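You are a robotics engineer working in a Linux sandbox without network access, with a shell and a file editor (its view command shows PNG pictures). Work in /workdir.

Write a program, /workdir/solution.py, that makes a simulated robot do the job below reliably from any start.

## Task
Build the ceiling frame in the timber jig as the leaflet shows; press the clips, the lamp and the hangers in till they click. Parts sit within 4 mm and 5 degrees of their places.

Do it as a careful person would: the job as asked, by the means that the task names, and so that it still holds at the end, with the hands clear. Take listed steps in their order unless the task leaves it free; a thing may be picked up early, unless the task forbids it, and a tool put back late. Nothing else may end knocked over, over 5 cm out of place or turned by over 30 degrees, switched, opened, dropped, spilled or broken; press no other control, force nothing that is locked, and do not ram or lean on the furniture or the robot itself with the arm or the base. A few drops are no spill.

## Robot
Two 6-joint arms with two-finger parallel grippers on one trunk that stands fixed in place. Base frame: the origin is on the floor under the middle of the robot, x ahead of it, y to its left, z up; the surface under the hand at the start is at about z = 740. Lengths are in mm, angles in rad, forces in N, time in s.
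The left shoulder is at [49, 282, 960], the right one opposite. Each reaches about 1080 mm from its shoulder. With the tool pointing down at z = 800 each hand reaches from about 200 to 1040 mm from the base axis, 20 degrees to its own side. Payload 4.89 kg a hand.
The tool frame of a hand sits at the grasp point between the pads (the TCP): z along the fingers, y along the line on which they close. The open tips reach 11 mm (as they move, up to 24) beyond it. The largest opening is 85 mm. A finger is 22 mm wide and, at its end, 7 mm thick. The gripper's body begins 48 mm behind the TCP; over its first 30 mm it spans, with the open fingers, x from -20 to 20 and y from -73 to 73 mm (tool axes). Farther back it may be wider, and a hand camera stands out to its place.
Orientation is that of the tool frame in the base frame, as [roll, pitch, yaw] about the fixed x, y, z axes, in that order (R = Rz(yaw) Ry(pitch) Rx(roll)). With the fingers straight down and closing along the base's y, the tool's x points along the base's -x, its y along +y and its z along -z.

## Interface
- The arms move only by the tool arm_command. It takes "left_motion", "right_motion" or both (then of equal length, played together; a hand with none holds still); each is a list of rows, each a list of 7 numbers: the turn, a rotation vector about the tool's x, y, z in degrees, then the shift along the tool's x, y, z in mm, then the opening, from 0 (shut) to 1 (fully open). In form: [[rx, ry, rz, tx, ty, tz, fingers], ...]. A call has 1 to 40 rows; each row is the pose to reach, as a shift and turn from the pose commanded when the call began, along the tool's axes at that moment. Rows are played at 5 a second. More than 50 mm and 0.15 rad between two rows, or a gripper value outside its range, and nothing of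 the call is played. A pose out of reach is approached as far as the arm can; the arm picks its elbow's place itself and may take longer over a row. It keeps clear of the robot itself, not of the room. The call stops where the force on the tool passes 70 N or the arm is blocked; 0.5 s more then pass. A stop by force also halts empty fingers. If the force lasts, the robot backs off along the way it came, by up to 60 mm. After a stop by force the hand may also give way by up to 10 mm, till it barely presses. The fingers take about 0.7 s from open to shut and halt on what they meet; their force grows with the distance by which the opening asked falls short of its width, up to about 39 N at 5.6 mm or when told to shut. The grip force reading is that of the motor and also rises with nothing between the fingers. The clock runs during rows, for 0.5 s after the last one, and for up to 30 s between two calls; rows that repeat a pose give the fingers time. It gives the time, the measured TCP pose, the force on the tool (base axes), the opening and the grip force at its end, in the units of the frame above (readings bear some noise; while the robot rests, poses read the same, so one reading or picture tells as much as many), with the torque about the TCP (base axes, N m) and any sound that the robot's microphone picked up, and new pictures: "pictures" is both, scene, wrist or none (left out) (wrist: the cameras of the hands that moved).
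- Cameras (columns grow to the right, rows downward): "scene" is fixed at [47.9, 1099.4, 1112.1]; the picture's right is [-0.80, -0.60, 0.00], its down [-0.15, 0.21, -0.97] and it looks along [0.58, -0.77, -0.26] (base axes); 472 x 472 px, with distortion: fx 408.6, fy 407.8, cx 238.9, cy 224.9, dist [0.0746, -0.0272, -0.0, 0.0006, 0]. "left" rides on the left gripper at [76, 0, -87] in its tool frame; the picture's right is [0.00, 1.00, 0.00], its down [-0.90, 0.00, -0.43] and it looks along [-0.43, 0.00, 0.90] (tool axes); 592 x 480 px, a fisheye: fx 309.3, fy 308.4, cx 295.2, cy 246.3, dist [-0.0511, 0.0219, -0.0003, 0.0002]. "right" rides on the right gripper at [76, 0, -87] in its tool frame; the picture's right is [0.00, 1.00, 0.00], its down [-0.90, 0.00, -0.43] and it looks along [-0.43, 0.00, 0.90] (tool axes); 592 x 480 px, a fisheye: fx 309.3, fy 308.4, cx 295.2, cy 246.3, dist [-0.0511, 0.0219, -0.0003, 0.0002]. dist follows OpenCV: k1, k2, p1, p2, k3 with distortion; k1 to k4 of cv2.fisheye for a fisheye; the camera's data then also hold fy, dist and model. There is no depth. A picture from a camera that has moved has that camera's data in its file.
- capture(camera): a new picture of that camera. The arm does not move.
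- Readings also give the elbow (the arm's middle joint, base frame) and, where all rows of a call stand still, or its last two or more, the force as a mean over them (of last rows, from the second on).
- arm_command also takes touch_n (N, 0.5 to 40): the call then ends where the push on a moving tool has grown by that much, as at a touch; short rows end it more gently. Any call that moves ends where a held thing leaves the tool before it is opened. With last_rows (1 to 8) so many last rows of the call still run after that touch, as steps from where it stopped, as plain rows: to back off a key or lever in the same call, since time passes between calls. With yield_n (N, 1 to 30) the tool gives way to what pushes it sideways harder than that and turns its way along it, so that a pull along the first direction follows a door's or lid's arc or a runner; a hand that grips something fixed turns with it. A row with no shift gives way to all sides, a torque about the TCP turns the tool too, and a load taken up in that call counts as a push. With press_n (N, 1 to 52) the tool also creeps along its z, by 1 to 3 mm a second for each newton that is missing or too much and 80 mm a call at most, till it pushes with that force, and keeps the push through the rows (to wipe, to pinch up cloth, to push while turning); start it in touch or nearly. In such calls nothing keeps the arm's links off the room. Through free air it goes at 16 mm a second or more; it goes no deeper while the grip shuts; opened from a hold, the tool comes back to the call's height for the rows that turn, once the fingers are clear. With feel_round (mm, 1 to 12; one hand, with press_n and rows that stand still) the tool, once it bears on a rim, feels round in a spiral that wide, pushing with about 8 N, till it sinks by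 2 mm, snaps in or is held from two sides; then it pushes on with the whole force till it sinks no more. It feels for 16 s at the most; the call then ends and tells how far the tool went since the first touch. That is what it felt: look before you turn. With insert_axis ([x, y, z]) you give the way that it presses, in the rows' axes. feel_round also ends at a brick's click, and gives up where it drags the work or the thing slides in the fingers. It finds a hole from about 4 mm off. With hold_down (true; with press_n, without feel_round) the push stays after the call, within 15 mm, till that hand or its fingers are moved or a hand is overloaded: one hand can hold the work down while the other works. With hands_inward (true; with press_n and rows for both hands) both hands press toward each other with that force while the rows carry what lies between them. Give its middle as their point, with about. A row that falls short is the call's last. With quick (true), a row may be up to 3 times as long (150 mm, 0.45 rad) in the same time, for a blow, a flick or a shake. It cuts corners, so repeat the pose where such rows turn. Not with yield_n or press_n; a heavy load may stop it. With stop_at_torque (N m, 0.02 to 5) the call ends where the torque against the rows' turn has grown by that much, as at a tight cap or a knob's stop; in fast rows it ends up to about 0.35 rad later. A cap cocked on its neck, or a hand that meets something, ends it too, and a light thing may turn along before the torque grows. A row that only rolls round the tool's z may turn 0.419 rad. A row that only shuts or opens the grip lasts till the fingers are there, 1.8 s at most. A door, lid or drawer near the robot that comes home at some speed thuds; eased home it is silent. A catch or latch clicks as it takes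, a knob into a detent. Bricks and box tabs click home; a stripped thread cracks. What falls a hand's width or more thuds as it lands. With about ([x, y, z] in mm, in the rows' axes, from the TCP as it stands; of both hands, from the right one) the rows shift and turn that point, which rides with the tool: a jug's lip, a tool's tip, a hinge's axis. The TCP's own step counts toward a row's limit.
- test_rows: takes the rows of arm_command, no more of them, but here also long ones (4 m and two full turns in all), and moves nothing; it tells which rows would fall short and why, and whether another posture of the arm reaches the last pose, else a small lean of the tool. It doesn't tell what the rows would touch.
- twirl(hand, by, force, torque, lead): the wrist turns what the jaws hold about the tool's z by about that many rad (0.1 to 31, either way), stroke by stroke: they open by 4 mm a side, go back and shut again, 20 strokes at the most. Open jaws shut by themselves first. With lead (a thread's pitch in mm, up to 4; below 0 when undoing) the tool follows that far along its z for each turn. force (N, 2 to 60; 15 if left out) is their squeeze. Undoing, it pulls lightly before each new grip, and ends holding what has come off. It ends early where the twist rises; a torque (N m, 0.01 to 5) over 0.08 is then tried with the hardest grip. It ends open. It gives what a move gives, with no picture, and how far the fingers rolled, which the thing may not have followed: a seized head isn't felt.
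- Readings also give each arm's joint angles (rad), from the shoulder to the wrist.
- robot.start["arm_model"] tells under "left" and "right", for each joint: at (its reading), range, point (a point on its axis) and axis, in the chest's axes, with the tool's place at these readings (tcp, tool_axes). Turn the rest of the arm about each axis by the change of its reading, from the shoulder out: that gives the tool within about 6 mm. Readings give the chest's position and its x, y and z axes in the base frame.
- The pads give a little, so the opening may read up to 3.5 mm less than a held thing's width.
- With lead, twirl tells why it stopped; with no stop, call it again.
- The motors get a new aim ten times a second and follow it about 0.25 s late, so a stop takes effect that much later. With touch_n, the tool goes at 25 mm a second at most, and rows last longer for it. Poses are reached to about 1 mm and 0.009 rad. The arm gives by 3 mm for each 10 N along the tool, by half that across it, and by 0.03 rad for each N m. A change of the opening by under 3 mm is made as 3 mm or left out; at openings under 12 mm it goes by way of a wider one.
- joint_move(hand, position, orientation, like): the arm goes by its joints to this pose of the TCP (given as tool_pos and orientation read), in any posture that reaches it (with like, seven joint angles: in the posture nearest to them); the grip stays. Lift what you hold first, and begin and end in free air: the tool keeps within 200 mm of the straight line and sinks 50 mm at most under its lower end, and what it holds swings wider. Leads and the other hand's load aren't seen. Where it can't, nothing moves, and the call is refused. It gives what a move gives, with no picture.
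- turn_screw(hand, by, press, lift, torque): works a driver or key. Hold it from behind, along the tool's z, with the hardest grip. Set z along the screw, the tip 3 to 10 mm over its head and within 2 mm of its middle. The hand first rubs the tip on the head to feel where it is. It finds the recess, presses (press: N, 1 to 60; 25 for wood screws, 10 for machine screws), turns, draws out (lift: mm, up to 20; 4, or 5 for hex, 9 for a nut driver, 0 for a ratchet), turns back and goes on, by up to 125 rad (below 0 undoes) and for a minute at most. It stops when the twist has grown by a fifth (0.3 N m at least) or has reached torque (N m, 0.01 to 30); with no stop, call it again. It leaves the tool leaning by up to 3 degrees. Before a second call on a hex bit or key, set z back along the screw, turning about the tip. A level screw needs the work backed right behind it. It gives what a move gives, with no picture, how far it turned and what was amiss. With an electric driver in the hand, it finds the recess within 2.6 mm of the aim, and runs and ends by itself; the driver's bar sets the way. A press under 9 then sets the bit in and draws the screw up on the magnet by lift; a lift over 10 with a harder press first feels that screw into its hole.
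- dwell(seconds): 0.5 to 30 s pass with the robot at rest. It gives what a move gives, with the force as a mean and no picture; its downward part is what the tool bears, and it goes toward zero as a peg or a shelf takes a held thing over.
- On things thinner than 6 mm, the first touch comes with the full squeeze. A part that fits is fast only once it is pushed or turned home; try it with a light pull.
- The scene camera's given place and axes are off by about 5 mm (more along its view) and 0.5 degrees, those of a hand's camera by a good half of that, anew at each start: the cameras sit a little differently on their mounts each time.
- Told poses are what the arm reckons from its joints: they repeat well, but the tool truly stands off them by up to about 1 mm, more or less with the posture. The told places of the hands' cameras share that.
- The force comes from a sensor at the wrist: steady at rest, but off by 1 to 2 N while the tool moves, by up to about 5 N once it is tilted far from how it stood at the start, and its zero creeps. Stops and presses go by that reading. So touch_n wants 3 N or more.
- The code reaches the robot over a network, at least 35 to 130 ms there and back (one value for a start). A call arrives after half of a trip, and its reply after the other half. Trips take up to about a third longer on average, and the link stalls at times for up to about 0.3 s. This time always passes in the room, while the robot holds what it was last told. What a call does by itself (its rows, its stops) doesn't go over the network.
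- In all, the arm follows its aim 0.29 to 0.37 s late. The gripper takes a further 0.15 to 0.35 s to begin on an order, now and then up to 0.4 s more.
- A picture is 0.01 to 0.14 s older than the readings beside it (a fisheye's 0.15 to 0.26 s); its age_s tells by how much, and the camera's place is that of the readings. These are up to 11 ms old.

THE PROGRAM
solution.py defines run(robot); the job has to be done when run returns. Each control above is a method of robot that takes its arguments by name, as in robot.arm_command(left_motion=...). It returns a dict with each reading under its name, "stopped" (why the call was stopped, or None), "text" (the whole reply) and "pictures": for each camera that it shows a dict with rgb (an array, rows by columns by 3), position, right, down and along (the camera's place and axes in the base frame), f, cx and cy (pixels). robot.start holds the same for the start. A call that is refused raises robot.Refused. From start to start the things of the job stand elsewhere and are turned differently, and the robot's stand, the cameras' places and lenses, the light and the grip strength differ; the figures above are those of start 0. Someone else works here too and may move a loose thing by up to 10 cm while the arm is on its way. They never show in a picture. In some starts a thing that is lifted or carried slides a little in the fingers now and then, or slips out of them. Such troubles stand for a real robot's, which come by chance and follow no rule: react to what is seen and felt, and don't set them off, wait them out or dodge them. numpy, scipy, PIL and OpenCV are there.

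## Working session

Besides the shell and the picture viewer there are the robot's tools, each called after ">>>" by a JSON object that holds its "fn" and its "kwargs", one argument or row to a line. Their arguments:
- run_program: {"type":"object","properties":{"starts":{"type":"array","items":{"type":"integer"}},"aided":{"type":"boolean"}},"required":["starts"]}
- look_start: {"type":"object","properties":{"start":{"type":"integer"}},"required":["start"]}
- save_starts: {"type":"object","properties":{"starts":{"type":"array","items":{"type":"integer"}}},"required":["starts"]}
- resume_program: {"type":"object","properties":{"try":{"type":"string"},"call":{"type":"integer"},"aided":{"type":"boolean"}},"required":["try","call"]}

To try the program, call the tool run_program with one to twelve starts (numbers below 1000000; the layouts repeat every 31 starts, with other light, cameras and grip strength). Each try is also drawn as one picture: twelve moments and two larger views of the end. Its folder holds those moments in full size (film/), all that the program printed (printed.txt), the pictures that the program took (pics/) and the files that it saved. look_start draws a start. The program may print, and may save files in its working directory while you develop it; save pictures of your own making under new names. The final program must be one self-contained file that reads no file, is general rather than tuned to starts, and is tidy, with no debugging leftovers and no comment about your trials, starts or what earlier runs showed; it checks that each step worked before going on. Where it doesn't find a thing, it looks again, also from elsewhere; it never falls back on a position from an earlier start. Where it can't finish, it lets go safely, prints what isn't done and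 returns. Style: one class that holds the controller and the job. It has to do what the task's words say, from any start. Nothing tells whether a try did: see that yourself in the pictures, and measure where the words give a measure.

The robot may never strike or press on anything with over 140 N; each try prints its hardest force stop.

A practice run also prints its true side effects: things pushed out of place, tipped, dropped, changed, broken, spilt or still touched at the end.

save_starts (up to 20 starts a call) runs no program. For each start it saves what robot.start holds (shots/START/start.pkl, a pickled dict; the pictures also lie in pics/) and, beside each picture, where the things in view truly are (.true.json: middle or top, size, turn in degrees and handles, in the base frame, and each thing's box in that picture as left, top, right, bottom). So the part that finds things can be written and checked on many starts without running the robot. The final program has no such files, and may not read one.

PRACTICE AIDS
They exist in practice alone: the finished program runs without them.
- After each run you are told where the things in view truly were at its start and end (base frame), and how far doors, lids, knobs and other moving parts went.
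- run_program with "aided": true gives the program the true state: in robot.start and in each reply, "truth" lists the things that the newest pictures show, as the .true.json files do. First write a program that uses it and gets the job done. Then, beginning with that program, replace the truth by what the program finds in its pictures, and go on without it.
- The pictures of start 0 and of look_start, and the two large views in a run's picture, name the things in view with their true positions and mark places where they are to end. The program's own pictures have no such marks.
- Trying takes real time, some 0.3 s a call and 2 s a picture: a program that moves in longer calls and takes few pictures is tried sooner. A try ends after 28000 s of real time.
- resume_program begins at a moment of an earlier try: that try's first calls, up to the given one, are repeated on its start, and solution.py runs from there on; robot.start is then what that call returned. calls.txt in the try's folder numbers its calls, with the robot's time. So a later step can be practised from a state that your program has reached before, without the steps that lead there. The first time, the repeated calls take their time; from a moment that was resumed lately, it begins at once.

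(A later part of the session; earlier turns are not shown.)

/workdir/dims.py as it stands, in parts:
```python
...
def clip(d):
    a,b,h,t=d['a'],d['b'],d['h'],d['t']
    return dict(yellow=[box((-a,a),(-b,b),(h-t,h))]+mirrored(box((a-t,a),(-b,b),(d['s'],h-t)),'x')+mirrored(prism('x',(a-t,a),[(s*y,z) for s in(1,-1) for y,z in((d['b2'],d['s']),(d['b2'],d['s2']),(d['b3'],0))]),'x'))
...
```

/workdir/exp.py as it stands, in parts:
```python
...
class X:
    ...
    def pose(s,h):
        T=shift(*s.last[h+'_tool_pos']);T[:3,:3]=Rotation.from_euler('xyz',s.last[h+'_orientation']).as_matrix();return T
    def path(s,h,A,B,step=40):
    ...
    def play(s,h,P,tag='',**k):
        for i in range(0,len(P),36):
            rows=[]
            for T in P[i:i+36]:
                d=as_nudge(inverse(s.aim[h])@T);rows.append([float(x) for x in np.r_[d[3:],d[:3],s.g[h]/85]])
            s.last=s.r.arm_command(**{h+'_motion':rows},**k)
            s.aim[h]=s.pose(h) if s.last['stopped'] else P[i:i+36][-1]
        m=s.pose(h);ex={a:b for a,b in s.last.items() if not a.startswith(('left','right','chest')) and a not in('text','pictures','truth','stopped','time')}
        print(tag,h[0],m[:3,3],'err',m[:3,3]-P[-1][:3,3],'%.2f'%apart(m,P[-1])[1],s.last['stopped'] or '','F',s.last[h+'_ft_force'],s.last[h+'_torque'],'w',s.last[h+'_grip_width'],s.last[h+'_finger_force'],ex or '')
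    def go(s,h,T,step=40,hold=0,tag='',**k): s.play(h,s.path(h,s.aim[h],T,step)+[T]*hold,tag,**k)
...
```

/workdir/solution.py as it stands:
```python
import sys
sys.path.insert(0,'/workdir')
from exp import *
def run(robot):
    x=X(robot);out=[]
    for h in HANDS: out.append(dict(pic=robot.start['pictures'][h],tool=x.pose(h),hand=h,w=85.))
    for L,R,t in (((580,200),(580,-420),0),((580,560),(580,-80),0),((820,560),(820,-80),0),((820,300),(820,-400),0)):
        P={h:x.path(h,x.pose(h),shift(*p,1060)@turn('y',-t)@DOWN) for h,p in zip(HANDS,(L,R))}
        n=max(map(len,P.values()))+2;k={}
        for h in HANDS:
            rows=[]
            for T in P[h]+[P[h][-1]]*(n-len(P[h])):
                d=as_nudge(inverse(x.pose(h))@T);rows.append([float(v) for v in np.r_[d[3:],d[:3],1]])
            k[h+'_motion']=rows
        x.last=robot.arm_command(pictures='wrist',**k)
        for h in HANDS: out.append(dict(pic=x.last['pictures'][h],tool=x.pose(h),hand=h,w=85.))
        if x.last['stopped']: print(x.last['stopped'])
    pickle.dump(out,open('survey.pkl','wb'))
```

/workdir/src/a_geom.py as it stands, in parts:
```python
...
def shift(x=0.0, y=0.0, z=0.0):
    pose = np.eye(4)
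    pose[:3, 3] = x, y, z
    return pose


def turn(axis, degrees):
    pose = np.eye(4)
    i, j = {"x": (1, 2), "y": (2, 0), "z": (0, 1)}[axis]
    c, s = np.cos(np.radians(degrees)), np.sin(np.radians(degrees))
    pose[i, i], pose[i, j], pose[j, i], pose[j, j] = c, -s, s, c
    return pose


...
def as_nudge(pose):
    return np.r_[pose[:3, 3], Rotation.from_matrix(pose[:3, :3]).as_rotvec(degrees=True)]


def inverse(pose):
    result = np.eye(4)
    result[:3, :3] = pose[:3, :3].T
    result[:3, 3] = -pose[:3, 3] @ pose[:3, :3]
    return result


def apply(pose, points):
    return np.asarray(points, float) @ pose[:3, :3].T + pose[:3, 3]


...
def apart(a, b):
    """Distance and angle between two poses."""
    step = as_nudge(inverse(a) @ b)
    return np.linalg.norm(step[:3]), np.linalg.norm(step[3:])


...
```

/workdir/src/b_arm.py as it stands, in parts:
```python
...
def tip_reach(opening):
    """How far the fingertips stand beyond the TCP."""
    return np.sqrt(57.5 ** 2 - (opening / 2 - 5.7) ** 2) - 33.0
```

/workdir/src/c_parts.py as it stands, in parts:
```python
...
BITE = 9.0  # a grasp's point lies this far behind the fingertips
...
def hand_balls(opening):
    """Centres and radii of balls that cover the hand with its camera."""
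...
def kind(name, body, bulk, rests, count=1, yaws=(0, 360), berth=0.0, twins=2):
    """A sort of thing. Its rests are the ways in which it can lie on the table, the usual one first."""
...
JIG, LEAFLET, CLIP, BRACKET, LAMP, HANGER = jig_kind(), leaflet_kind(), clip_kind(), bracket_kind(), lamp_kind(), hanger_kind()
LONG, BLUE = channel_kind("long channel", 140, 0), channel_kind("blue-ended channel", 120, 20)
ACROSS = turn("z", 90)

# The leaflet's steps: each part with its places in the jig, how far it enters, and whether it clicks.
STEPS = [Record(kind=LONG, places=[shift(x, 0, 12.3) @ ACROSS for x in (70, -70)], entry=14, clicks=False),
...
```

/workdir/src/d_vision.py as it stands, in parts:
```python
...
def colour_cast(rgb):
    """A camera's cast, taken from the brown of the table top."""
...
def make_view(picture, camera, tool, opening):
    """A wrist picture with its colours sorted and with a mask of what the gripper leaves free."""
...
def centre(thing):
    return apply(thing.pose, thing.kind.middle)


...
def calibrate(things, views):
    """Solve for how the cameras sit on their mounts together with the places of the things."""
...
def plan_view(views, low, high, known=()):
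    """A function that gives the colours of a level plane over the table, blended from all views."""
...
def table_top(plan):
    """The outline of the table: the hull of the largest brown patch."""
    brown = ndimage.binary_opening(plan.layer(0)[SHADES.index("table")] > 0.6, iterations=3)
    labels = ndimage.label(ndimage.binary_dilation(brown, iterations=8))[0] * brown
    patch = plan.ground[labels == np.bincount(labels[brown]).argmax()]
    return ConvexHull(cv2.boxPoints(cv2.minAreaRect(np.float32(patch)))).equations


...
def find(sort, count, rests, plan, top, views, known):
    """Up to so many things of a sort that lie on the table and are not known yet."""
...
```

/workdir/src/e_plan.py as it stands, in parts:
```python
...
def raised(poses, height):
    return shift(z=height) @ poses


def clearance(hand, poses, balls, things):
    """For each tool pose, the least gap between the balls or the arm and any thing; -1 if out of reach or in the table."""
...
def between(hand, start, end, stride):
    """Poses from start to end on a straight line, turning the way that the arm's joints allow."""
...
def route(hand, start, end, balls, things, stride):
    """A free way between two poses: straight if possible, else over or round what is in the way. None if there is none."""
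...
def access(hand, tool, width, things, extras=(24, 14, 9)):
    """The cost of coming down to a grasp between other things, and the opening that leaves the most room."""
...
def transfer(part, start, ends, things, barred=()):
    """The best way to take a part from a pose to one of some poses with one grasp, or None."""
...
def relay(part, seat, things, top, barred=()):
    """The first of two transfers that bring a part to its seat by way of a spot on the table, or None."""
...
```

```bash
cd /workdir; python - <<'E'
s=open('src/c_parts.py').read()
i=s.index("# The leaflet's steps")
s=s[:i]+'''# The leaflet's steps: each part's places in the jig, how far it sinks in, and which parts guide it along x and y.
STEPS = [Record(kind=LONG, places=[shift(x, 0, 12.3) @ ACROSS for x in (70, -70)], entry=14, guides=(), clicks=False),
         Record(kind=BLUE, places=[shift(0, y, 39.3) for y in (75, -75)], entry=14, guides=(), clicks=False),
         Record(kind=CLIP, places=[shift(x, y, 27.5) @ ACROSS for x in (70, -70) for y in (75, -75)], entry=39,
                guides=(LONG, BLUE), clicks=True),
         Record(kind=BRACKET, places=[shift(z=29.3) @ ACROSS], entry=39, guides=(LONG, CLIP), clicks=False),
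         Record(kind=LAMP, places=[shift(z=19.8)], entry=48, guides=(BRACKET, BRACKET), clicks=True),
         Record(kind=HANGER, places=[shift(0, y, 52.3) for y in (75, -75)], entry=16, guides=(None, BLUE), clicks=True)]
'''
open('src/c_parts.py','w').write(s)
E
cat > src/f_job.py <<'E'


# ---------------------------------------------------------------- the controller and the job

HIGH = 1060.0
SURVEY = {"left": [(520, 250, 0), (560, 560, 0), (790, 560, -75), (790, 230, 75)],
          "right": [(520, -380, 0), (560, -80, 0), (790, -100, -75), (790, -380, 75)]}
PARKED = {"left": shift(400, 620, 1030) @ DOWN, "right": shift(400, -620, 1030) @ DOWN}


class FrameBuilder:
    """Builds the ceiling frame. A step that goes wrong raises RuntimeError; the builder then looks again and retries."""

    def __init__(self, robot):
        self.robot, self.reading = robot, robot.start
        self.cameras = {hand: Record(mount=np.zeros(6), cast=colour_cast(robot.start["pictures"][hand]["rgb"]))
                        for hand in HANDS}
        self.jaws = dict.fromkeys(HANDS, FULL_OPENING)
        self.things, self.jig, self.top, self.held = [], None, None, None

    # ------------------------------------------------------------ moving and looking

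    def tool(self, hand):
        pose = shift(*self.reading[f"{hand}_tool_pos"])
        pose[:3, :3] = Rotation.from_euler("xyz", self.reading[f"{hand}_orientation"]).as_matrix()
        return pose

    def width(self, hand):
        return float(np.clip(self.reading[f"{hand}_grip_width"], 0, FULL_OPENING))

    def play(self, hand, poses, **options):
        """Move through tool poses. Returns why the arm stopped short, or None."""
        for first in range(0, len(poses), 38):
            steps = [as_nudge(inverse(self.tool(hand)) @ pose) for pose in poses[first:first + 38]]
            rows = [[*map(float, step[[3, 4, 5, 0, 1, 2]]), self.jaws[hand] / FULL_OPENING] for step in steps]
            self.reading = self.robot.arm_command(**{f"{hand}_motion": rows}, **options)
            if self.held:
                self.held.part.pose = self.tool(hand) @ self.held.offset
            if self.reading["stopped"]:
                return self.reading["stopped"]
        return None

    def line(self, hand, goal, stride=30.0, **options):
        return self.play(hand, between(hand, self.tool(hand), goal, stride), **options)

    def grip(self, hand, opening):
        self.jaws[hand] = opening
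        self.play(hand, [self.tool(hand)])

    def travel(self, hand, goal):
        """Go to a pose by a free way and come to rest there."""
        balls, things = hand_balls(round(max(self.jaws[hand], self.width(hand)))), self.things
        if self.held:
            load = apply(self.held.offset, self.held.part.kind.bulk.points)
            balls = np.vstack([balls, np.c_[load, np.zeros(len(load))]])
            things = [thing for thing in things if thing is not self.held.part]
        poses = route(hand, self.tool(hand), goal, balls, things, 30.0 if self.held else 45.0)
        if poses is None:
            raise RuntimeError("no free way")
        stopped = self.play(hand, poses + [goal] * 2)
        if stopped or apart(self.tool(hand), goal)[0] > 8:
            raise RuntimeError(stopped or "the arm fell short")

    def look(self, hand):
        picture = self.robot.capture(camera=hand)["pictures"][hand]
        return make_view(picture, self.cameras[hand], self.tool(hand), self.width(hand))

    def clear_for(self, hand):
        """Park the other hand."""
        other = HANDS[hand == "left"]
        if apart(self.tool(other), PARKED[other])[0] > 20:
            self.travel(other, PARKED[other])

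    # ------------------------------------------------------------ finding the things

    def survey(self):
        """Pictures of the whole table from high up."""
        views = []
        for hand in HANDS:
            self.line(hand, raised(self.tool(hand), HIGH - self.tool(hand)[2, 3]))
        for hand in HANDS:
            for x, y, yaw in SURVEY[hand]:
                self.travel(hand, shift(x, y, HIGH) @ turn("z", yaw) @ DOWN)
                views.append(self.look(hand))
            self.travel(hand, raised(PARKED[hand], HIGH - PARKED[hand][2, 3]))
        return views

    def find_all(self):
        views = self.survey()
        plan = plan_view(views, (250, -800), (1500, 1000))
        self.top = table_top(plan)
        for sort in (JIG, LEAFLET, BLUE, LONG, CLIP, BRACKET, HANGER, LAMP):
            found = find(sort, sort.count, sort.rests[:1], plan, self.top, views, self.things)
            if len(found) < sort.count:
                raise RuntimeError(f"{sort.name} not found")
            self.things += found
        self.jig = self.things[0]
        calibrate([thing for thing in self.things if thing.kind is not LEAFLET and thing.kind is not LAMP], views)

    def refit(self, part, view):
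        seen = fit(part, [view], self.things, (14, 14, 0, 0, 0, min(np.degrees(14 / part.kind.radius), 20)))
        return seen.score > 0.42

    def relocate(self, hand, part):
        """Find a part again that is not where it was."""
        spot, views = centre(part), []
        others = [thing for thing in self.things if thing is not part]
        self.jaws[hand] = FULL_OPENING
        for yaw in (0, 70):
            self.travel(hand, self.lookout(hand, spot, yaw))
            views.append(self.look(hand))
        plan = plan_view(views, spot[:2] - 280, spot[:2] + 280, others)
        found = find(part.kind, 1, part.kind.rests, plan, self.top, views, others)
        if not found:
            raise RuntimeError(f"{part.kind.name} not found again")
        part.pose = found[0].pose

    def lookout(self, hand, spot, yaw):
        """A free tool pose from which the camera sees a spot well."""
        shoulder = SHOULDER * (1, 1 if hand == "left" else -1, 1)
        heading = np.degrees(np.arctan2(*(spot - shoulder)[1::-1]))
        poses = np.array([shift(*spot) @ turn("z", heading) @ turn("y", -lean) @ shift(z=distance) @ turn("z", yaw) @ DOWN
                          for lean in (0, 15, 30, 45) for distance in (190, 240, 300)])
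        free = clearance(hand, poses, hand_balls(FULL_OPENING), self.things) > 20
        if not free.any():
            raise RuntimeError("no view of that spot")
        return poses[free.argmax()]

    # ------------------------------------------------------------ handling a part

    def take(self, plan):
        hand, part, grasp = plan.hand, plan.part, plan.grasp
        others = [thing for thing in self.things if thing is not part]
        self.clear_for(hand)
        self.jaws[hand] = access(hand, part.pose @ grasp.pose, grasp.width, others)[1]
        self.travel(hand, raised(part.pose @ grasp.pose, HOVER))
        if not self.refit(part, self.look(hand)):
            raise RuntimeError("the part is not where it was")
        tool = part.pose @ grasp.pose
        cost, self.jaws[hand] = access(hand, tool, grasp.width, others)
        if np.isinf(cost):
            raise RuntimeError("no room for the fingers")
        self.line(hand, raised(tool, HOVER - 10))
        if self.line(hand, tool, 10.0, touch_n=6):
            raise RuntimeError("the fingers met something")
        self.grip(hand, 0)
        if abs(self.width(hand) - grasp.width) > 4:
            raise RuntimeError("the grasp missed")
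        self.held = Record(part=part, offset=inverse(grasp.pose), width=self.width(hand))
        if self.line(hand, raised(self.tool(hand), 45)):
            raise RuntimeError("the lift failed")

    def fit_in_hand(self, hand, view):
        part, tool = self.held.part, self.tool(hand)
        seen = fit(part, [view], [], (8, 1, 8, 1, 10, 1), tool @ shift(z=tip_reach(self.held.width) - BITE))
        if seen.score < 0.35:
            raise RuntimeError("the part is not in the fingers as it should be")
        self.held.offset = inverse(tool) @ part.pose

    def seat_in_view(self, step, place, view):
        """The seat as this picture shows it: by the jig, and by the parts that guide the new one."""
        fit(self.jig, [view], self.things, (3, 3, 0, 0, 0, 0.6))
        play = np.zeros(3)
        for axis, sort in enumerate(step.guides):
            offsets = []
            for guide in self.things:
                if guide.kind is sort and guide.place is not None and abs((guide.place - place)[axis, 3]) < 80:
                    guide.pose = self.jig.pose @ guide.place
                    if fit(guide, [view], self.things, (2, 2, 0, 0, 0, 0.7)).share > 0.2:
                        offsets.append((inverse(self.jig.pose) @ guide.pose @ inverse(guide.place) @ place - place)[axis, 3])
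            play[axis] = np.clip(np.mean(offsets), -2.5, 2.5) if offsets else 0
        return self.jig.pose @ shift(*play) @ place

    def let_go(self, hand):
        width, self.held = self.width(hand), None
        self.grip(hand, min(width + 10, FULL_OPENING))
        self.line(hand, raised(self.tool(hand), HOVER))

    def set_down(self, plan):
        hand = plan.hand
        self.travel(hand, raised(plan.end @ inverse(self.held.offset), 40))
        self.fit_in_hand(hand, self.look(hand))
        tool = plan.end @ inverse(self.held.offset)
        self.line(hand, raised(tool, 15))
        self.line(hand, raised(tool, -4), 5.0, touch_n=4)
        self.let_go(hand)
        plan.part.pose = plan.end

    def insert(self, plan, step):
        hand, part = plan.hand, plan.part
        place = inverse(self.jig.pose) @ plan.end
        self.travel(hand, raised(plan.end @ inverse(self.held.offset), step.entry + 14))
        view = self.look(hand)
        self.fit_in_hand(hand, view)
        tool = self.seat_in_view(step, place, view) @ inverse(self.held.offset)
        self.play(hand, between(hand, self.tool(hand), raised(tool, step.entry + 6), 10.0) + [raised(tool, step.entry + 6)])
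        self.line(hand, raised(tool, -4), 3.0, touch_n=6)
        self.note("touch", (self.tool(hand) - tool)[:3, 3])
        if step.clicks:
            self.line(hand, raised(tool, -14), 1.5, touch_n=35)
            self.note("press", (self.tool(hand) - tool)[:3, 3])
        self.let_go(hand)
        part.place, part.pose = place, self.jig.pose @ place
        self.play(hand, [self.tool(hand)] * 2)
        seen = fit(part, [self.look(hand)], self.things, (4, 4, 8, 3, 3, 3))
        self.note("seated", as_nudge(inverse(self.jig.pose) @ part.pose @ inverse(place[:3, :3] @ np.eye(3, 4) if False else place)), seen.score)

    def note(self, *words):
        pass

    # ------------------------------------------------------------ the job

    def choose(self, step, place):
        seat = self.jig.pose @ place
        parts = [thing for thing in self.things if thing.kind is step.kind and thing.place is None]
        for direct in (True, False):
            plans = [transfer(part, part.pose, seat @ step.kind.twins, self.things) if direct
                     else relay(part, seat, self.things, self.top) for part in parts]
            if any(plans):
                plan = min(filter(None, plans), key=lambda plan: plan.cost)
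                plan.direct = direct
                return plan
        return None

    def fill(self, step, place):
        for _ in range(6):
            plan = self.choose(step, place)
            if plan is None:
                return False
            try:
                self.take(plan)
                if plan.direct:
                    self.insert(plan, step)
                    return True
                self.set_down(plan)
            except RuntimeError as trouble:
                print(f"{step.kind.name}: {trouble}")
                if self.held and self.width(plan.hand) > 10:
                    return False
                self.held = None
                self.grip(plan.hand, max(self.jaws[plan.hand], min(self.width(plan.hand) + 10, FULL_OPENING)))
                self.line(plan.hand, raised(self.tool(plan.hand), HOVER))
                self.relocate(plan.hand, plan.part)
        return False

    def build(self):
        self.find_all()
        for step in STEPS:
            for place in step.places:
                if not self.fill(step, place):
                    print("not done:", step.kind.name)
                    return
        for hand in HANDS:
            self.clear_for(hand)


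def run(robot):
    FrameBuilder(robot).build()
E
python - <<'E'
s=open('/workdir/src/f_job.py').read()
s=s.replace('''as_nudge(inverse(self.jig.pose) @ part.pose @ inverse(place[:3, :3] @ np.eye(3, 4) if False else place))''','''as_nudge(inverse(self.jig.pose @ place) @ part.pose)''')
open('/workdir/src/f_job.py','w').write(s)
E
cat > hooks.py <<'E'

# ---- dev hooks
import pickle as _pk, traceback as _tb, copy as _cp
np.set_printoptions(precision=1,suppress=True,linewidth=200)
_F=FrameBuilder;_log=open('log.txt','w');_n=[0,0]
def _w(*a): print(*[round(float(x),2) if isinstance(x,(float,np.floating)) else x for x in a],file=_log,flush=True)
_F.note=lambda s,*a:_w('   *',*a)
_KN={id(k):k.name for k in (JIG,LEAFLET,LONG,BLUE,CLIP,BRACKET,LAMP,HANGER)}
def _state(s):
    return dict(things=[(t.kind.name,t.pose,t.place) for t in s.things],top=s.top,cams=_cp.deepcopy(s.cameras),jaws=dict(s.jaws),
      held=s.held and ([t is s.held.part for t in s.things].index(True),s.held.offset,s.held.width))
class _R:
    def __init__(s,r): s.r=r;s.start=r.start;s.Refused=r.Refused;s.b=None
    def arm_command(s,**k):
        h='left' if 'left_motion' in k else 'right';rows=k[h+'_motion'];_n[1]+=1
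        r=s.r.arm_command(**k)
        ex={a:b for a,b in r.items() if not a.startswith(('left','right','chest')) and a not in('text','pictures','truth','stopped','time')}
        _w(f'  #{_n[1]} t{r["time"]:.0f}',h[0],len(rows),{a:b for a,b in k.items() if 'motion' not in a} or '',np.array(r[h+'_tool_pos']),'F',np.array(r[h+'_ft_force']),'w',r[h+'_grip_width'],(r['stopped'] or '')[:60],ex or '')
        return r
    def capture(s,camera):
        r=s.r.capture(camera=camera);_n[1]+=1;p=dict(r['pictures'][camera]);p['rgb']=cv2.imencode('.png',p['rgb'])[1]
        _pk.dump(dict(pic=p,hand=camera,tool=s.b.tool(camera),w=s.b.width(camera),state=_state(s.b),call=_n[1]),open(f'v{_n[0]:03d}.pkl','wb'));_w(f'  #{_n[1]} pic',_n[0]);_n[0]+=1
        return r
def _wrap(name,show):
    f=getattr(_F,name)
    def g(s,*a,**k):
        r=f(s,*a,**k);show(s,r,*a);return r
    setattr(_F,name,g)
def _tilt(T): return round(np.degrees(np.arccos(np.clip(-T[2,2],-1,1))))
def _chosen(s,p,step,place,*a):
    _pk.dump(_state(s),open(f'state{_n[1]:03d}.pkl','wb'))
    _w('==',step.kind.name,place[:2,3],p and f'{"direct" if p.direct else "RELAY"} {p.hand} cost {p.cost:.1f} from {centre(p.part)} to {p.end[:3,3]} tilt {_tilt(p.part.pose@p.grasp.pose)},{_tilt(p.end@p.grasp.pose)}')
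_wrap('choose',_chosen)
_wrap('find_all',lambda s,r:[_w('mount',h,np.array2string(c.mount,precision=2)) for h,c in s.cameras.items()]+[_w(t.kind.name,centre(t),t.score) for t in s.things])
_fit=fit
def fit(thing,views,others,spread,frame=None):
    P=thing.pose;F=shift(*centre(thing)) if frame is None else frame;r=_fit(thing,views,others,spread,frame)
    if len(views)==1: _w('     fit',thing.kind.name[:6],as_nudge(inverse(F)@thing.pose@inverse(P)@F),'e%.2f c%.2f sh%.2f'%(r.edges,r.colours,r.share))
    return r
_print=print
def print(*a,**k):
    _print(*a,**k)
    if not k: _print('!!',*a,file=_log,flush=True)
def run(robot):
    r=_R(robot);b=r.b=_F(r)
    try:
        if RESUME:
            st=_pk.load(open(RESUME,'rb'));K={k.name:k for k in (JIG,LEAFLET,LONG,BLUE,CLIP,BRACKET,LAMP,HANGER)};_n[1]=int(RESUME[-7:-4])
            b.things=[Record(kind=K[n],pose=p,place=pl,score=1.) for n,p,pl in st['things']];b.jig=b.things[0];b.top=st['top'];b.cameras=st['cams'];b.jaws=st['jaws']
            b.find_all=lambda:None;f=b.fill
            b.fill=lambda step,place:any(t.kind is step.kind and t.place is not None and np.abs(t.place-place)[:3,3].max()<5 for t in b.things) or f(step,place)
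        b.build()
    except Exception: print(_tb.format_exc()[-900:])
E
cat > mk.py <<'E'
import glob,sys
s=''.join(open(f).read() for f in sorted(glob.glob('/workdir/src/[a-z]_*.py')))
if len(sys.argv)>1: s+='\nRESUME=%r\n'%(sys.argv[2] if len(sys.argv)>2 else None)+open('/workdir/hooks.py').read()
open('/workdir/solution.py','w').write(s)
E
python mk.py dev; python -c "
import re
s=open('/workdir/solution.py').read();compile(s,'s','exec');print(len(s.split('\n')))"
```

```text
1186
```

>>> {"fn": "run_program", "kwargs": {
  "starts": [12]
}}

```text
start 12: the program ran to its end; ended at 462 s after 222 calls; force stops 0; side effects: none; picture: runs/008_start12/film.png
truly, at the start (base frame, mm): long channel middle [683.0, 285.0, 753.0], turned 1.0 degrees; blue-ended channel middle [779.0, 556.0, 753.0], turned 9.0 degrees; long channel middle [828.0, 393.0, 753.0], turned -11.0 degrees; blue-ended channel middle [697.0, -181.0, 753.0], turned -3.0 degrees; lamp bracket middle [817.0, -324.0, 753.0], turned -103.0 degrees; cross clip middle [607.0, -265.0, 760.0], turned -90.0 degrees; cross clip middle [618.0, -452.0, 760.0], turned 88.0 degrees; ceiling hanger middle [1019.0, 387.0, 756.0], turned -11.0 degrees; cross clip middle [694.0, -323.0, 760.0], turned -35.0 degrees; cross clip middle [732.0, -491.0, 760.0], turned 178.0 degrees; ceiling hanger middle [917.0, -197.0, 756.0], turned -100.0 degrees; spot lamp middle [949.0, -359.0, 767.0], turned -53.0 degrees
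truly, at the end (base frame, mm): long channel middle [806.0, 50.0, 765.0], turned 90.0 degrees; blue-ended channel middle [736.0, 124.0, 792.0], turned 0.0 degrees; long channel middle [666.0, 50.0, 765.0], turned -90.0 degrees; blue-ended channel middle [735.0, -25.0, 792.0], turned 0.0 degrees; lamp bracket middle [737.0, 50.0, 783.0], turned -90.0 degrees; cross clip middle [806.0, 125.0, 788.0], turned -90.0 degrees; cross clip middle [666.0, -25.0, 788.0], turned 90.0 degrees; ceiling hanger middle [733.0, 124.0, 852.0], turned -180.0 degrees; cross clip middle [666.0, 125.0, 788.0], turned -91.0 degrees; cross clip middle [806.0, -25.0, 788.0], turned -90.0 degrees; ceiling hanger middle [680.0, -165.0, 756.0], turned -179.0 degrees; spot lamp middle [737.0, 50.0, 795.0], turned 180.0 degrees; leaflet middle [1076.0, 33.0, 873.0], turned -94.0 degrees
ceiling hanger: stopped in row 10 (right hand): the held thing left the tool; the commanded pose is now the measured one
not done: ceiling hanger
```

```bash
cd /workdir; cut -c1-190 runs/008_start12/log.txt | awk '/^==/{n++} n<=1||n==3||n==5||n>=9' | grep -v "pic " | head -190
```

```text
  #1 t1 l 2  [ 585.6  111.8 1060. ] F [-0.4  0.  -0.1] w 85.2  
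  #2 t2 r 2  [ 574.3 -358.1 1059.9] F [-0.1  0.2 -0.2] w 85.2  
  #3 t4 l 6  [ 519.8  250.  1059.8] F [-0.4 -0.1 -0.6] w 85.2  
  #5 t8 l 9  [ 560.7  560.1 1060.4] F [-0.6  0.4 -0.2] w 85.2  
  #7 t11 l 13  [ 790.2  559.3 1059.4] F [-0.8 -0.2 -0.5] w 85.2  
  #9 t19 l 30  [ 789.5  230.1 1060.5] F [-0.2  0.   0.1] w 85.2  
  #11 t25 l 27  [ 400.2  620.9 1059.4] F [-0.1 -0.1 -0.4] w 85.2  
  #12 t27 r 4  [ 520.3 -379.9 1059.9] F [0.1 0.4 0.2] w 85.2  
  #14 t30 r 9  [ 559.4  -80.1 1059.9] F [-0.4 -0.3  0. ] w 85.2  
  #16 t34 r 13  [ 790.1 -100.5 1059.7] F [-0.2 -0.1  0. ] w 85.2  
  #18 t40 r 28  [ 789.1 -380.3 1060.2] F [0.  0.7 0.1] w 85.2  
  #20 t44 r 13  [ 400.3 -620.  1059.3] F [ 0.3  0.7 -0.2] w 85.2  
mount left [-0.42 -1.52 -3.62  0.07 -0.25  0.24]
mount right [ 0.71  0.11 -2.71 -0.02  0.18 -0.18]
jig [735.6  48.9 766.3] 0.72
leaflet [1080.7   80.3  872.5] 0.59
blue-ended channel [ 697.6 -182.   753.5] 0.73
blue-ended channel [780.1 556.5 753.5] 0.67
long channel [683.4 285.  753.5] 0.78
long channel [828.8 393.2 753.5] 0.66
cross clip [ 693.9 -324.7  759.8] 0.7
cross clip [ 607.1 -265.9  759.8] 0.68
cross clip [ 618.1 -453.2  759.8] 0.68
cross clip [ 732.2 -492.   759.8] 0.67
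lamp bracket [ 817.6 -325.6  753. ] 0.61
ceiling hanger [1020.4  385.5  756. ] 0.49
ceiling hanger [ 917.7 -199.   756. ] 0.48
spot lamp [ 947.2 -362.5  766.2] 0.6
== long channel [70.  0.] direct left cost 2.3 from [683.4 285.  753.5] to [805.6  48.9 752.3] tilt 0,0
  #21 t56 r 3  [ 400.8 -620.7 1029.8] F [0.  0.4 0.2] w 85.2  
  #22 t59 l 14  [683.8 285.  820.4] F [-0.5  0.5  0. ] w 85.2  
     fit long c [-0.6  0.9 -0.   0.  -0.  -0. ] e0.97 c1.02 sh0.88
  #24 t61 l 1  [683.5 286.1 809.5] F [-0.5 -0.3  0.4] w 85.2  
  #25 t63 l 5 {'touch_n': 6} [682.6 285.9 763.6] F [-0.2 -0.4  0.4] w 85.2  
  #26 t66 l 1  [682.6 285.9 763.8] F [-1.2  0.6  2.4] w 60.1  
  #27 t67 l 2  [682.5 285.8 808.9] F [-0.2 -0.1 -2.1] w 60.1  
  #28 t72 l 22  [805.2  48.6 803.6] F [-0.6  0.  -1.9] w 60.1  
     fit long c [-1.2 -1.  -0.6  0.5  0.3  0.1] e0.66 c0.91 sh0.43
     fit jig [ 0.6  1.5  0.  -0.   0.   0.1] e0.60 c0.83 sh0.25
  #30 t74 l 2  [805.7  49.8 796.1] F [-0.3 -0.6 -1.8] w 60.1  
  #31 t76 l 9 {'touch_n': 6} [805.9  49.5 775.8] F [ 0.1 -0.2  0.2] w 60.1 stopped in row 9 (left hand): the force on the tool changed  {'stopped in row 9 (left hand)': "the force on the too
   * touch [ 0.6  0.2 -0. ]
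  #32 t78 l 1  [805.9  49.5 775.8] F [ 0.  -0.4 -0.1] w 70.4  
  #33 t79 l 2  [805.5  49.4 831. ] F [-0.4  0.  -0.4] w 70.4  
  #34 t80 l 2  [805.6  49.4 830.9] F [-0.4 -0.1 -0.5] w 70.4  
     fit long c [ 0.4 -1.2 -1.   0.3  0.4 -0. ] e0.97 c0.99 sh0.88
   * seated [-1.2 -0.3 -1.   0.4 -0.3 -0. ] 0.98
== blue-ended channel [ 0. 75.] direct left cost 2.0 from [780.1 556.5 753.5] to [735.6 125.6 779.3] tilt 0,0
  #50 t111 l 16  [781.7 556.5 820.8] F [-0.5 -0.3 -0.8] w 84.3  
     fit blue-e [-0.6  0.2 -0.   0.  -0.  -0. ] e0.91 c0.94 sh1.00
  #52 t112 l 1  [779.3 556.2 809.4] F [-0.3 -0.4  0.1] w 84.3  
  #53 t115 l 5 {'touch_n': 6} [779.4 556.8 763.8] F [-0.5  0.1  0.4] w 84.3  
  #54 t117 l 1  [779.4 556.9 763.8] F [-1.5 -0.5  0.9] w 60.1  
  #55 t118 l 2  [779.4 556.8 808.7] F [-0.8 -0.1 -1.9] w 60.1  
  #56 t123 l 19  [735.7 125.8 831.3] F [-0.7  0.1 -1.5] w 60.1  
     fit blue-e [-0.1  0.8 -0.8  0.5  0.6  0.2] e0.78 c0.90 sh0.51
     fit jig [ 0.3 -0.   0.  -0.   0.   0.1] e0.76 c0.66 sh0.30
  #58 t124 l 2  [735.  124.7 822.5] F [-0.6  0.3 -1.6] w 60.1  
  #59 t127 l 8 {'touch_n': 6} [735.9 124.2 803.1] F [-0.9  0.2 -0.4] w 60.1 stopped in row 8 (left hand): the force on the tool changed  {'stopped in row 8 (left hand)': "the force on the to
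   * touch [ 0.3 -0.5  0.5]
  #60 t129 l 1  [735.9 124.4 802.9] F [-0.7  0.2 -0.2] w 70.4  
  #61 t130 l 2  [735.6 124.4 857.5] F [-0.8 -0.3 -0.5] w 70.4  
  #62 t131 l 2  [735.5 124.4 857.9] F [-1.1 -0.4 -0.1] w 70.4  
     fit blue-e [-0.1 -0.6 -0.6  0.5 -0.8  0. ] e0.86 c0.98 sh0.98
   * seated [-0.1  0.4 -0.6 -0.5  0.8  0. ] 0.92
== cross clip [70. 75.] direct left cost 2.5 from [ 607.1 -265.9  759.8] to [806.  124.  767.5] tilt 0,0
  #79 t163 r 18  [ 400.  -620.  1029.5] F [0.4 0.5 0.4] w 70.4  
  #80 t169 l 23  [ 607.1 -265.6  831.2] F [-1.3  0.  -0.7] w 85.2  
     fit cross  [ 0.2  1.2  0.   0.  -0.   0.1] e0.80 c0.64 sh1.00
  #82 t170 l 1  [ 606.3 -265.1  820.1] F [-0.6 -0.1  0.2] w 85.2  
  #83 t173 l 5 {'touch_n': 6} [ 607.7 -264.6  775.4] F [-0.5 -0.2 -0.2] w 85.2  
  #84 t175 l 1  [ 607.7 -264.6  775.6] F [-0.3 -0.2 -0.1] w 66.3  
  #85 t176 l 2  [ 607.6 -264.7  820.2] F [-1.2 -0.2 -1. ] w 66.3  
  #86 t181 l 21  [805.3 124.5 855.2] F [-0.8 -0.3 -0.3] w 66.3  
     fit cross  [ 0.3  0.7 -1.6 -0.1 -0.4 -0.3] e0.75 c0.48 sh0.72
     fit jig [-0.1  1.   0.   0.  -0.   0.1] e0.83 c0.65 sh0.19
     fit long c [ 1.4  0.7 -0.   0.   0.  -0.1] e0.56 c0.75 sh0.42
     fit blue-e [ 0.  -0.2 -0.  -0.  -0.   0.3] e0.84 c0.92 sh0.45
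  #88 t183 l 2  [807.3 124.8 845.9] F [-1.4 -0.4 -0.9] w 66.3  
  #89 t187 l 17 {'touch_n': 6} [807.3 124.9 804.8] F [-1.2 -0.1  0.8] w 66.3 stopped in row 17 (left hand): the force on the tool changed {'stopped in row 17 (left hand)': "the force on the 
   * touch [-0.3  0.3  3.4]
  #90 t190 l 12 {'touch_n': 35} [808.  124.8 799.3] F [-7.6  1.9 23.4] w 66.3  {'heard': 'snap'}
   * press [ 0.4  0.2 -2.1]
  #91 t192 l 1  [809.2 125.4 798.6] F [-1.  -0.2  0.6] w 76.3  
  #92 t193 l 2  [808.5 125.  842. ] F [-0.7  0.  -0.9] w 76.3  
  #93 t194 l 2  [808.4 124.9 842.4] F [-0.6 -0.1 -0.8] w 76.3  
     fit cross  [ 1.2  0.5  2.2  0.6 -1.8 -0.1] e0.94 c0.70 sh0.78
   * seated [ 0.8 -1.9  2.2 -1.8 -0.6 -0.1] 0.81
== lamp bracket [0. 0.] direct right cost 2.4 from [ 817.6 -325.6  753. ] to [735.7  48.9 769.3] tilt 0,0
  #141 t297 r 19  [ 818.2 -324.7  830.4] F [0.  0.2 0.3] w 79.7  
     fit lamp b [ 0.3  0.4  0.   0.  -0.  -0. ] e0.82 c0.56 sh1.00
  #143 t298 r 1  [ 817.6 -325.   819.8] F [0.6 0.2 0.3] w 79.7  
  #144 t301 r 5 {'touch_n': 6} [ 818.2 -325.4  773.8] F [0.  0.4 0.2] w 79.7  
  #145 t303 r 1  [ 818.2 -325.4  773.9] F [-0.1  0.8  1.3] w 53.9  
  #146 t304 r 2  [ 818.  -325.3  819.3] F [ 0.4  0.2 -0.8] w 53.9  
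  #147 t309 r 20  [737.5  48.9 857.6] F [ 0.4 -0.1 -0.5] w 53.9  
     fit lamp b [ 0.1 -0.7  0.1  0.1 -0.6  0. ] e0.77 c0.27 sh0.71
     fit jig [-0.3  0.3 -0.   0.   0.   0. ] e0.87 c0.63 sh0.35
     fit long c [ 1.  -0.3 -0.   0.   0.   0.1] e0.74 c0.60 sh0.28
     fit long c [ 0.9 -0.5 -0.   0.  -0.  -0.1] e0.71 c0.68 sh0.26
     fit cross  [-0.1  0.4  0.  -0.   0.  -0.2] e0.83 c0.96 sh0.29
     fit cross  [ 1.6 -0.6 -0.  -0.  -0.  -0.5] e0.90 c0.53 sh0.14
     fit cross  [ 1.  -0.4  0.   0.   0.  -0.1] e0.78 c0.90 sh0.82
     fit cross  [ 1.5 -0.   0.   0.  -0.  -0. ] e0.92 c0.78 sh0.78
  #149 t311 r 2  [736.   49.4 848.9] F [0.6 0.1 0.3] w 53.9  
  #150 t315 r 17 {'touch_n': 6} [736.   49.6 804.2] F [0.4 0.  1.2] w 53.9 stopped in row 17 (right hand): the force on the tool change {'stopped in row 17 (right hand)': "the force on the t
   * touch [0.3 0.1 0.2]
  #151 t317 r 1  [735.8  49.6 803.9] F [0.3 0.2 0.1] w 64.5  
  #152 t318 r 2  [735.7  49.6 859. ] F [ 0.2  0.3 -0.2] w 64.5  
  #153 t319 r 2  [735.6  49.5 858.7] F [ 0.4  0.1 -0.1] w 64.5  
     fit lamp b [ 1.1 -0.2  0.9  0.3 -0.  -0. ] e0.75 c0.45 sh0.88
   * seated [-0.1 -1.1  0.9 -0.  -0.3 -0. ] 0.58
== spot lamp [0. 0.] direct right cost 5.0 from [ 947.2 -362.5  766.2] to [735.4  49.3 759.8] tilt 38,45
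  #155 t325 r 24  [ 929.9 -338.6  835.4] F [-0.8 -0.2  1.3] w 68.5  
     fit spot l [2.  3.6 0.  0.  0.  0.8] e0.65 c0.57 sh1.00
  #157 t327 r 1  [ 931.6 -335.3  824.1] F [-0.7 -0.2  0.9] w 68.5  
  #158 t329 r 5 {'touch_n': 6} [ 931.3 -335.2  779.5] F [-0.5 -0.6  0.6] w 68.5  
  #159 t331 r 1  [ 931.2 -335.   779.6] F [-0.6 -0.5  1.1] w 44.0  
  #160 t333 r 2  [ 931.9 -335.1  824.4] F [-0.4 -0.3 -1. ] w 44.0  
  #161 t341 r 37  [726.3  49.9 886. ] F [-0.9 -1.8 -3.3] w 44.0  
     fit spot l [ 1.3 -0.6 -1.8  0.4  1.8 -0.3] e0.73 c0.51 sh0.79
     fit jig [ 0.1 -1.  -0.   0.  -0.  -0.1] e0.00 c0.00 sh0.00
     fit lamp b [ 0.1  1.4  0.   0.   0.  -0. ] e0.74 c0.27 sh0.89
     fit lamp b [ 0.1  1.4  0.   0.   0.  -0. ] e0.74 c0.27 sh0.89
  #163 t343 r 2  [728.   49.5 878.9] F [-1.  -1.5 -3.5] w 44.0  
  #164 t345 r 20 {'touch_n': 6} [727.7  50.3 856.8] F [-0.8 -1.9 -3.2] w 44.0 stopped in row 10 (right hand): the force on the tool change {'stopped in row 10 (right hand)': "the force on th
   * touch [-0.5  0.2 32.3]
  #165 t352 r 31 {'touch_n': 35} [727.3  50.3 824.6] F [-9.8 -5.7 21.3] w 44.0  {'heard': 'snap'}
   * press [-0.9  0.2  0.1]
  #166 t355 r 1  [727.2  50.3 824.5] F [-0.9 -1.7 -2.3] w 53.9  
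  #167 t356 r 2  [730.5  50.2 865.6] F [-0.9 -2.  -2.6] w 53.9  
  #168 t357 r 2  [730.5  50.4 865.6] F [-0.9 -2.  -2.5] w 53.9  
     fit spot l [-1.5  1.6  1.9 -0.2  1.4 -0.4] e0.74 c0.77 sh0.82
   * seated [-2.3  1.5  1.9 -0.2  1.4 -0.4] 0.76
== ceiling hanger [ 0. 75.] RELAY right cost 7.3 from [ 917.7 -199.   756. ] to [ 590. -240.  756.] tilt 0,0
  #170 t365 r 32  [ 914.9 -224.6  824.8] F [ 0.   0.3 -0.1] w 56.7  
     fit ceilin [ 0.1  1.6 -0.   0.   0.   0.1] e0.90 c0.72 sh1.00
  #172 t366 r 1  [ 917.1 -222.7  815.6] F [0.5 0.1 0.3] w 56.7  
  #173 t369 r 5 {'touch_n': 6} [ 916.8 -222.6  770.4] F [0.3 0.5 0.3] w 56.7  
  #174 t371 r 1  [ 916.8 -222.6  770.6] F [-0.2  0.3  0.2] w 31.9  
  #175 t372 r 2  [ 917.  -222.2  815. ] F [ 0.5  0.3 -1.2] w 31.9  
  #176 t376 r 14  [ 625.4 -240.   810.9] F [ 0.3  0.1 -1.3] w 31.9  
     fit ceilin [-1.8 -0.9  0.5 -0.5  0.   0.3] e0.95 c0.60 sh0.52
  #178 t378 r 1  [ 623.2 -238.9  786.6] F [ 0.4  0.1 -1.2] w 31.9  
  #179 t379 r 4 {'touch_n': 4} [ 623.7 -239.1  770.8] F [ 0.6  0.2 -0.4] w 31.9 stopped in row 4 (right hand): the force on the tool changed {'stopped in row 4 (right hand)': "the force on t
  #180 t381 r 1  [ 623.7 -239.1  770.8] F [0.3 0.4 0. ] w 41.9  
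  #181 t382 r 2  [ 623.  -239.3  825.9] F [-0.1  0.5 -0.1] w 41.9  
== ceiling hanger [ 0. 75.] direct right cost 5.1 from [ 650. -240.  756.] to [735.6 123.2 792.3] tilt 45,45
  #182 t385 r 9  [ 635.4 -239.5  825.7] F [0.7 1.3 1.1] w 56.1  
     fit ceilin [ 0.6  0.2 -0.   0.  -0.   0.4] e0.93 c0.85 sh0.87
  #184 t386 r 1  [ 635.9 -240.5  814.9] F [0.8 1.3 1.1] w 56.1  
  #185 t388 r 5 {'touch_n': 6} [ 635.8 -240.3  770.3] F [1.1 1.3 1.1] w 56.1  
  #186 t390 r 1  [ 636.1 -239.7  771. ] F [0.6 0.7 3.6] w 31.9  
  #187 t391 r 2  [ 636.  -239.4  815. ] F [ 1.1  1.5 -0.4] w 31.9  
  #188 t394 r 31  [ 641.9 -135.5  889.3] F [0.5 0.9 1.1] w 0.0 stopped in row 10 (right hand): the held thing left the tool {'heard': 'thud', 'stopped in row 10 (right hand)': 'the held thin
!! ceiling hanger: stopped in row 10 (right hand): the held thing left the tool; the commanded pose is now the measured one
  #189 t396 r 1  [ 641.9 -135.1  889.6] F [0.6 0.8 1.1] w 9.9  
  #190 t397 r 2  [ 641.5 -135.2  944. ] F [0.1 0.8 0.8] w 9.9  
  #191 t399 r 9  [ 661.9 -134.6 1072.8] F [ 0.   0.  -0.2] w 84.9  
  #193 t403 r 12  [ 661.4 -134.9 1071.8] F [ 0.  -0.1  0. ] w 84.9  
== ceiling hanger [ 0. 75.] RELAY left cost 8.5 from [1020.4  385.5  756. ] to [620.  278.1 756. ] tilt 15,15
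  #195 t409 r 15  [ 399.7 -619.2 1029.8] F [0.6 0.4 0. ] w 84.9  
  #196 t414 l 22  [995.4 369.8 824.4] F [-1.2  0.  -0.1] w 46.5  
     fit ceilin [ 6.9  0.6 -0.  -0.  -0.   8.3] e0.90 c0.63 sh1.00
  #198 t416 l 2  [1006.2  367.4  814.8] F [-1.4  0.  -0.1] w 41.5  
  #199 t419 l 5 {'touch_n': 6} [1005.6  367.4  770.2] F [-1.2  0.   0.7] w 41.5  
  #200 t420 l 1  [1005.5  367.4  770.4] F [-1.8 -0.7  1. ] w 31.9  
  #201 t422 l 2  [1005.6  367.1  815. ] F [-0.7  0.  -2. ] w 31.9  
  #202 t426 l 15  [636.  305.4 809.3] F [-0.8 -0.1 -1.5] w 31.9  
     fit ceilin [-1.3 -0.2  1.2 -0.2  0.5  0.5] e0.74 c0.70 sh0.52
  #204 t427 l 1  [634.1 303.2 786.4] F [-0.8 -0.6 -1.1] w 31.9  
  #205 t429 l 4 {'touch_n': 4} [635.8 303.9 770.2] F [-0.8 -0.6  0.3] w 31.9 stopped in row 4 (left hand): the force on the tool changed  {'stopped in row 4 (left hand)': "the force on the t
  #206 t430 l 1  [635.8 303.9 770.2] F [-0.9 -0.3 -0.4] w 41.9  
  #207 t431 l 2  [634.9 304.2 825.4] F [-1.   0.3 -0.3] w 41.9  
== ceiling hanger [ 0. 75.] direct left cost 5.2 from [650. 330. 756.] to [735.6 123.2 792.3] tilt 45,45
  #208 t436 l 20  [643.  317.4 825.7] F [0.9 0.4 0.7] w 56.1  
     fit ceilin [ 1.  -0.7 -0.   0.  -0.   0.1] e0.87 c0.69 sh0.87
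  #210 t438 l 1  [643.4 316.3 814.8] F [0.6 0.9 0.7] w 56.1  
  #211 t440 l 5 {'touch_n': 6} [643.6 316.8 770.4] F [0.6 0.7 1.3] w 56.1  
  #212 t442 l 1  [643.6 316.8 770.5] F [0.7 0.7 1.5] w 31.9  
  #213 t443 l 2  [643.5 316.6 814.9] F [ 0.8  0.8 -1.3] w 31.9  
  #214 t450 l 29  [720.7 123.4 867.9] F [-1.8  0.9 -0.1] w 31.9  
     fit ceilin [ 0.6  0.7  2.3  0.3 -2.1 -0.1] e0.87 c0.15 sh0.55
     fit jig [-1.5  1.7 -0.  -0.   0.   0. ] e0.82 c0.62 sh0.12
     fit blue-e [ 1.7  0.4 -0.  -0.  -0.   0.1] e0.55 c0.47 sh0.36
  #216 t451 l 2  [719.1 125.1 862. ] F [-0.9  0.9 -0.5] w 31.9  
  #217 t454 l 9 {'touch_n': 6} [719.7 123.6 838.5] F [-1.3  0.8  1.5] w 31.9 stopped in row 9 (left hand): the force on the tool changed  {'stopped in row 9 (left hand)': "the force on the t
   * touch [ 0.7 -0.9 -1.5]
  #218 t457 l 9 {'touch_n': 35} [719.3 123.6 837.8] F [ 1.   0.9 24.1] w 31.9  
   * press [ 0.3 -0.9 -2.2]
```

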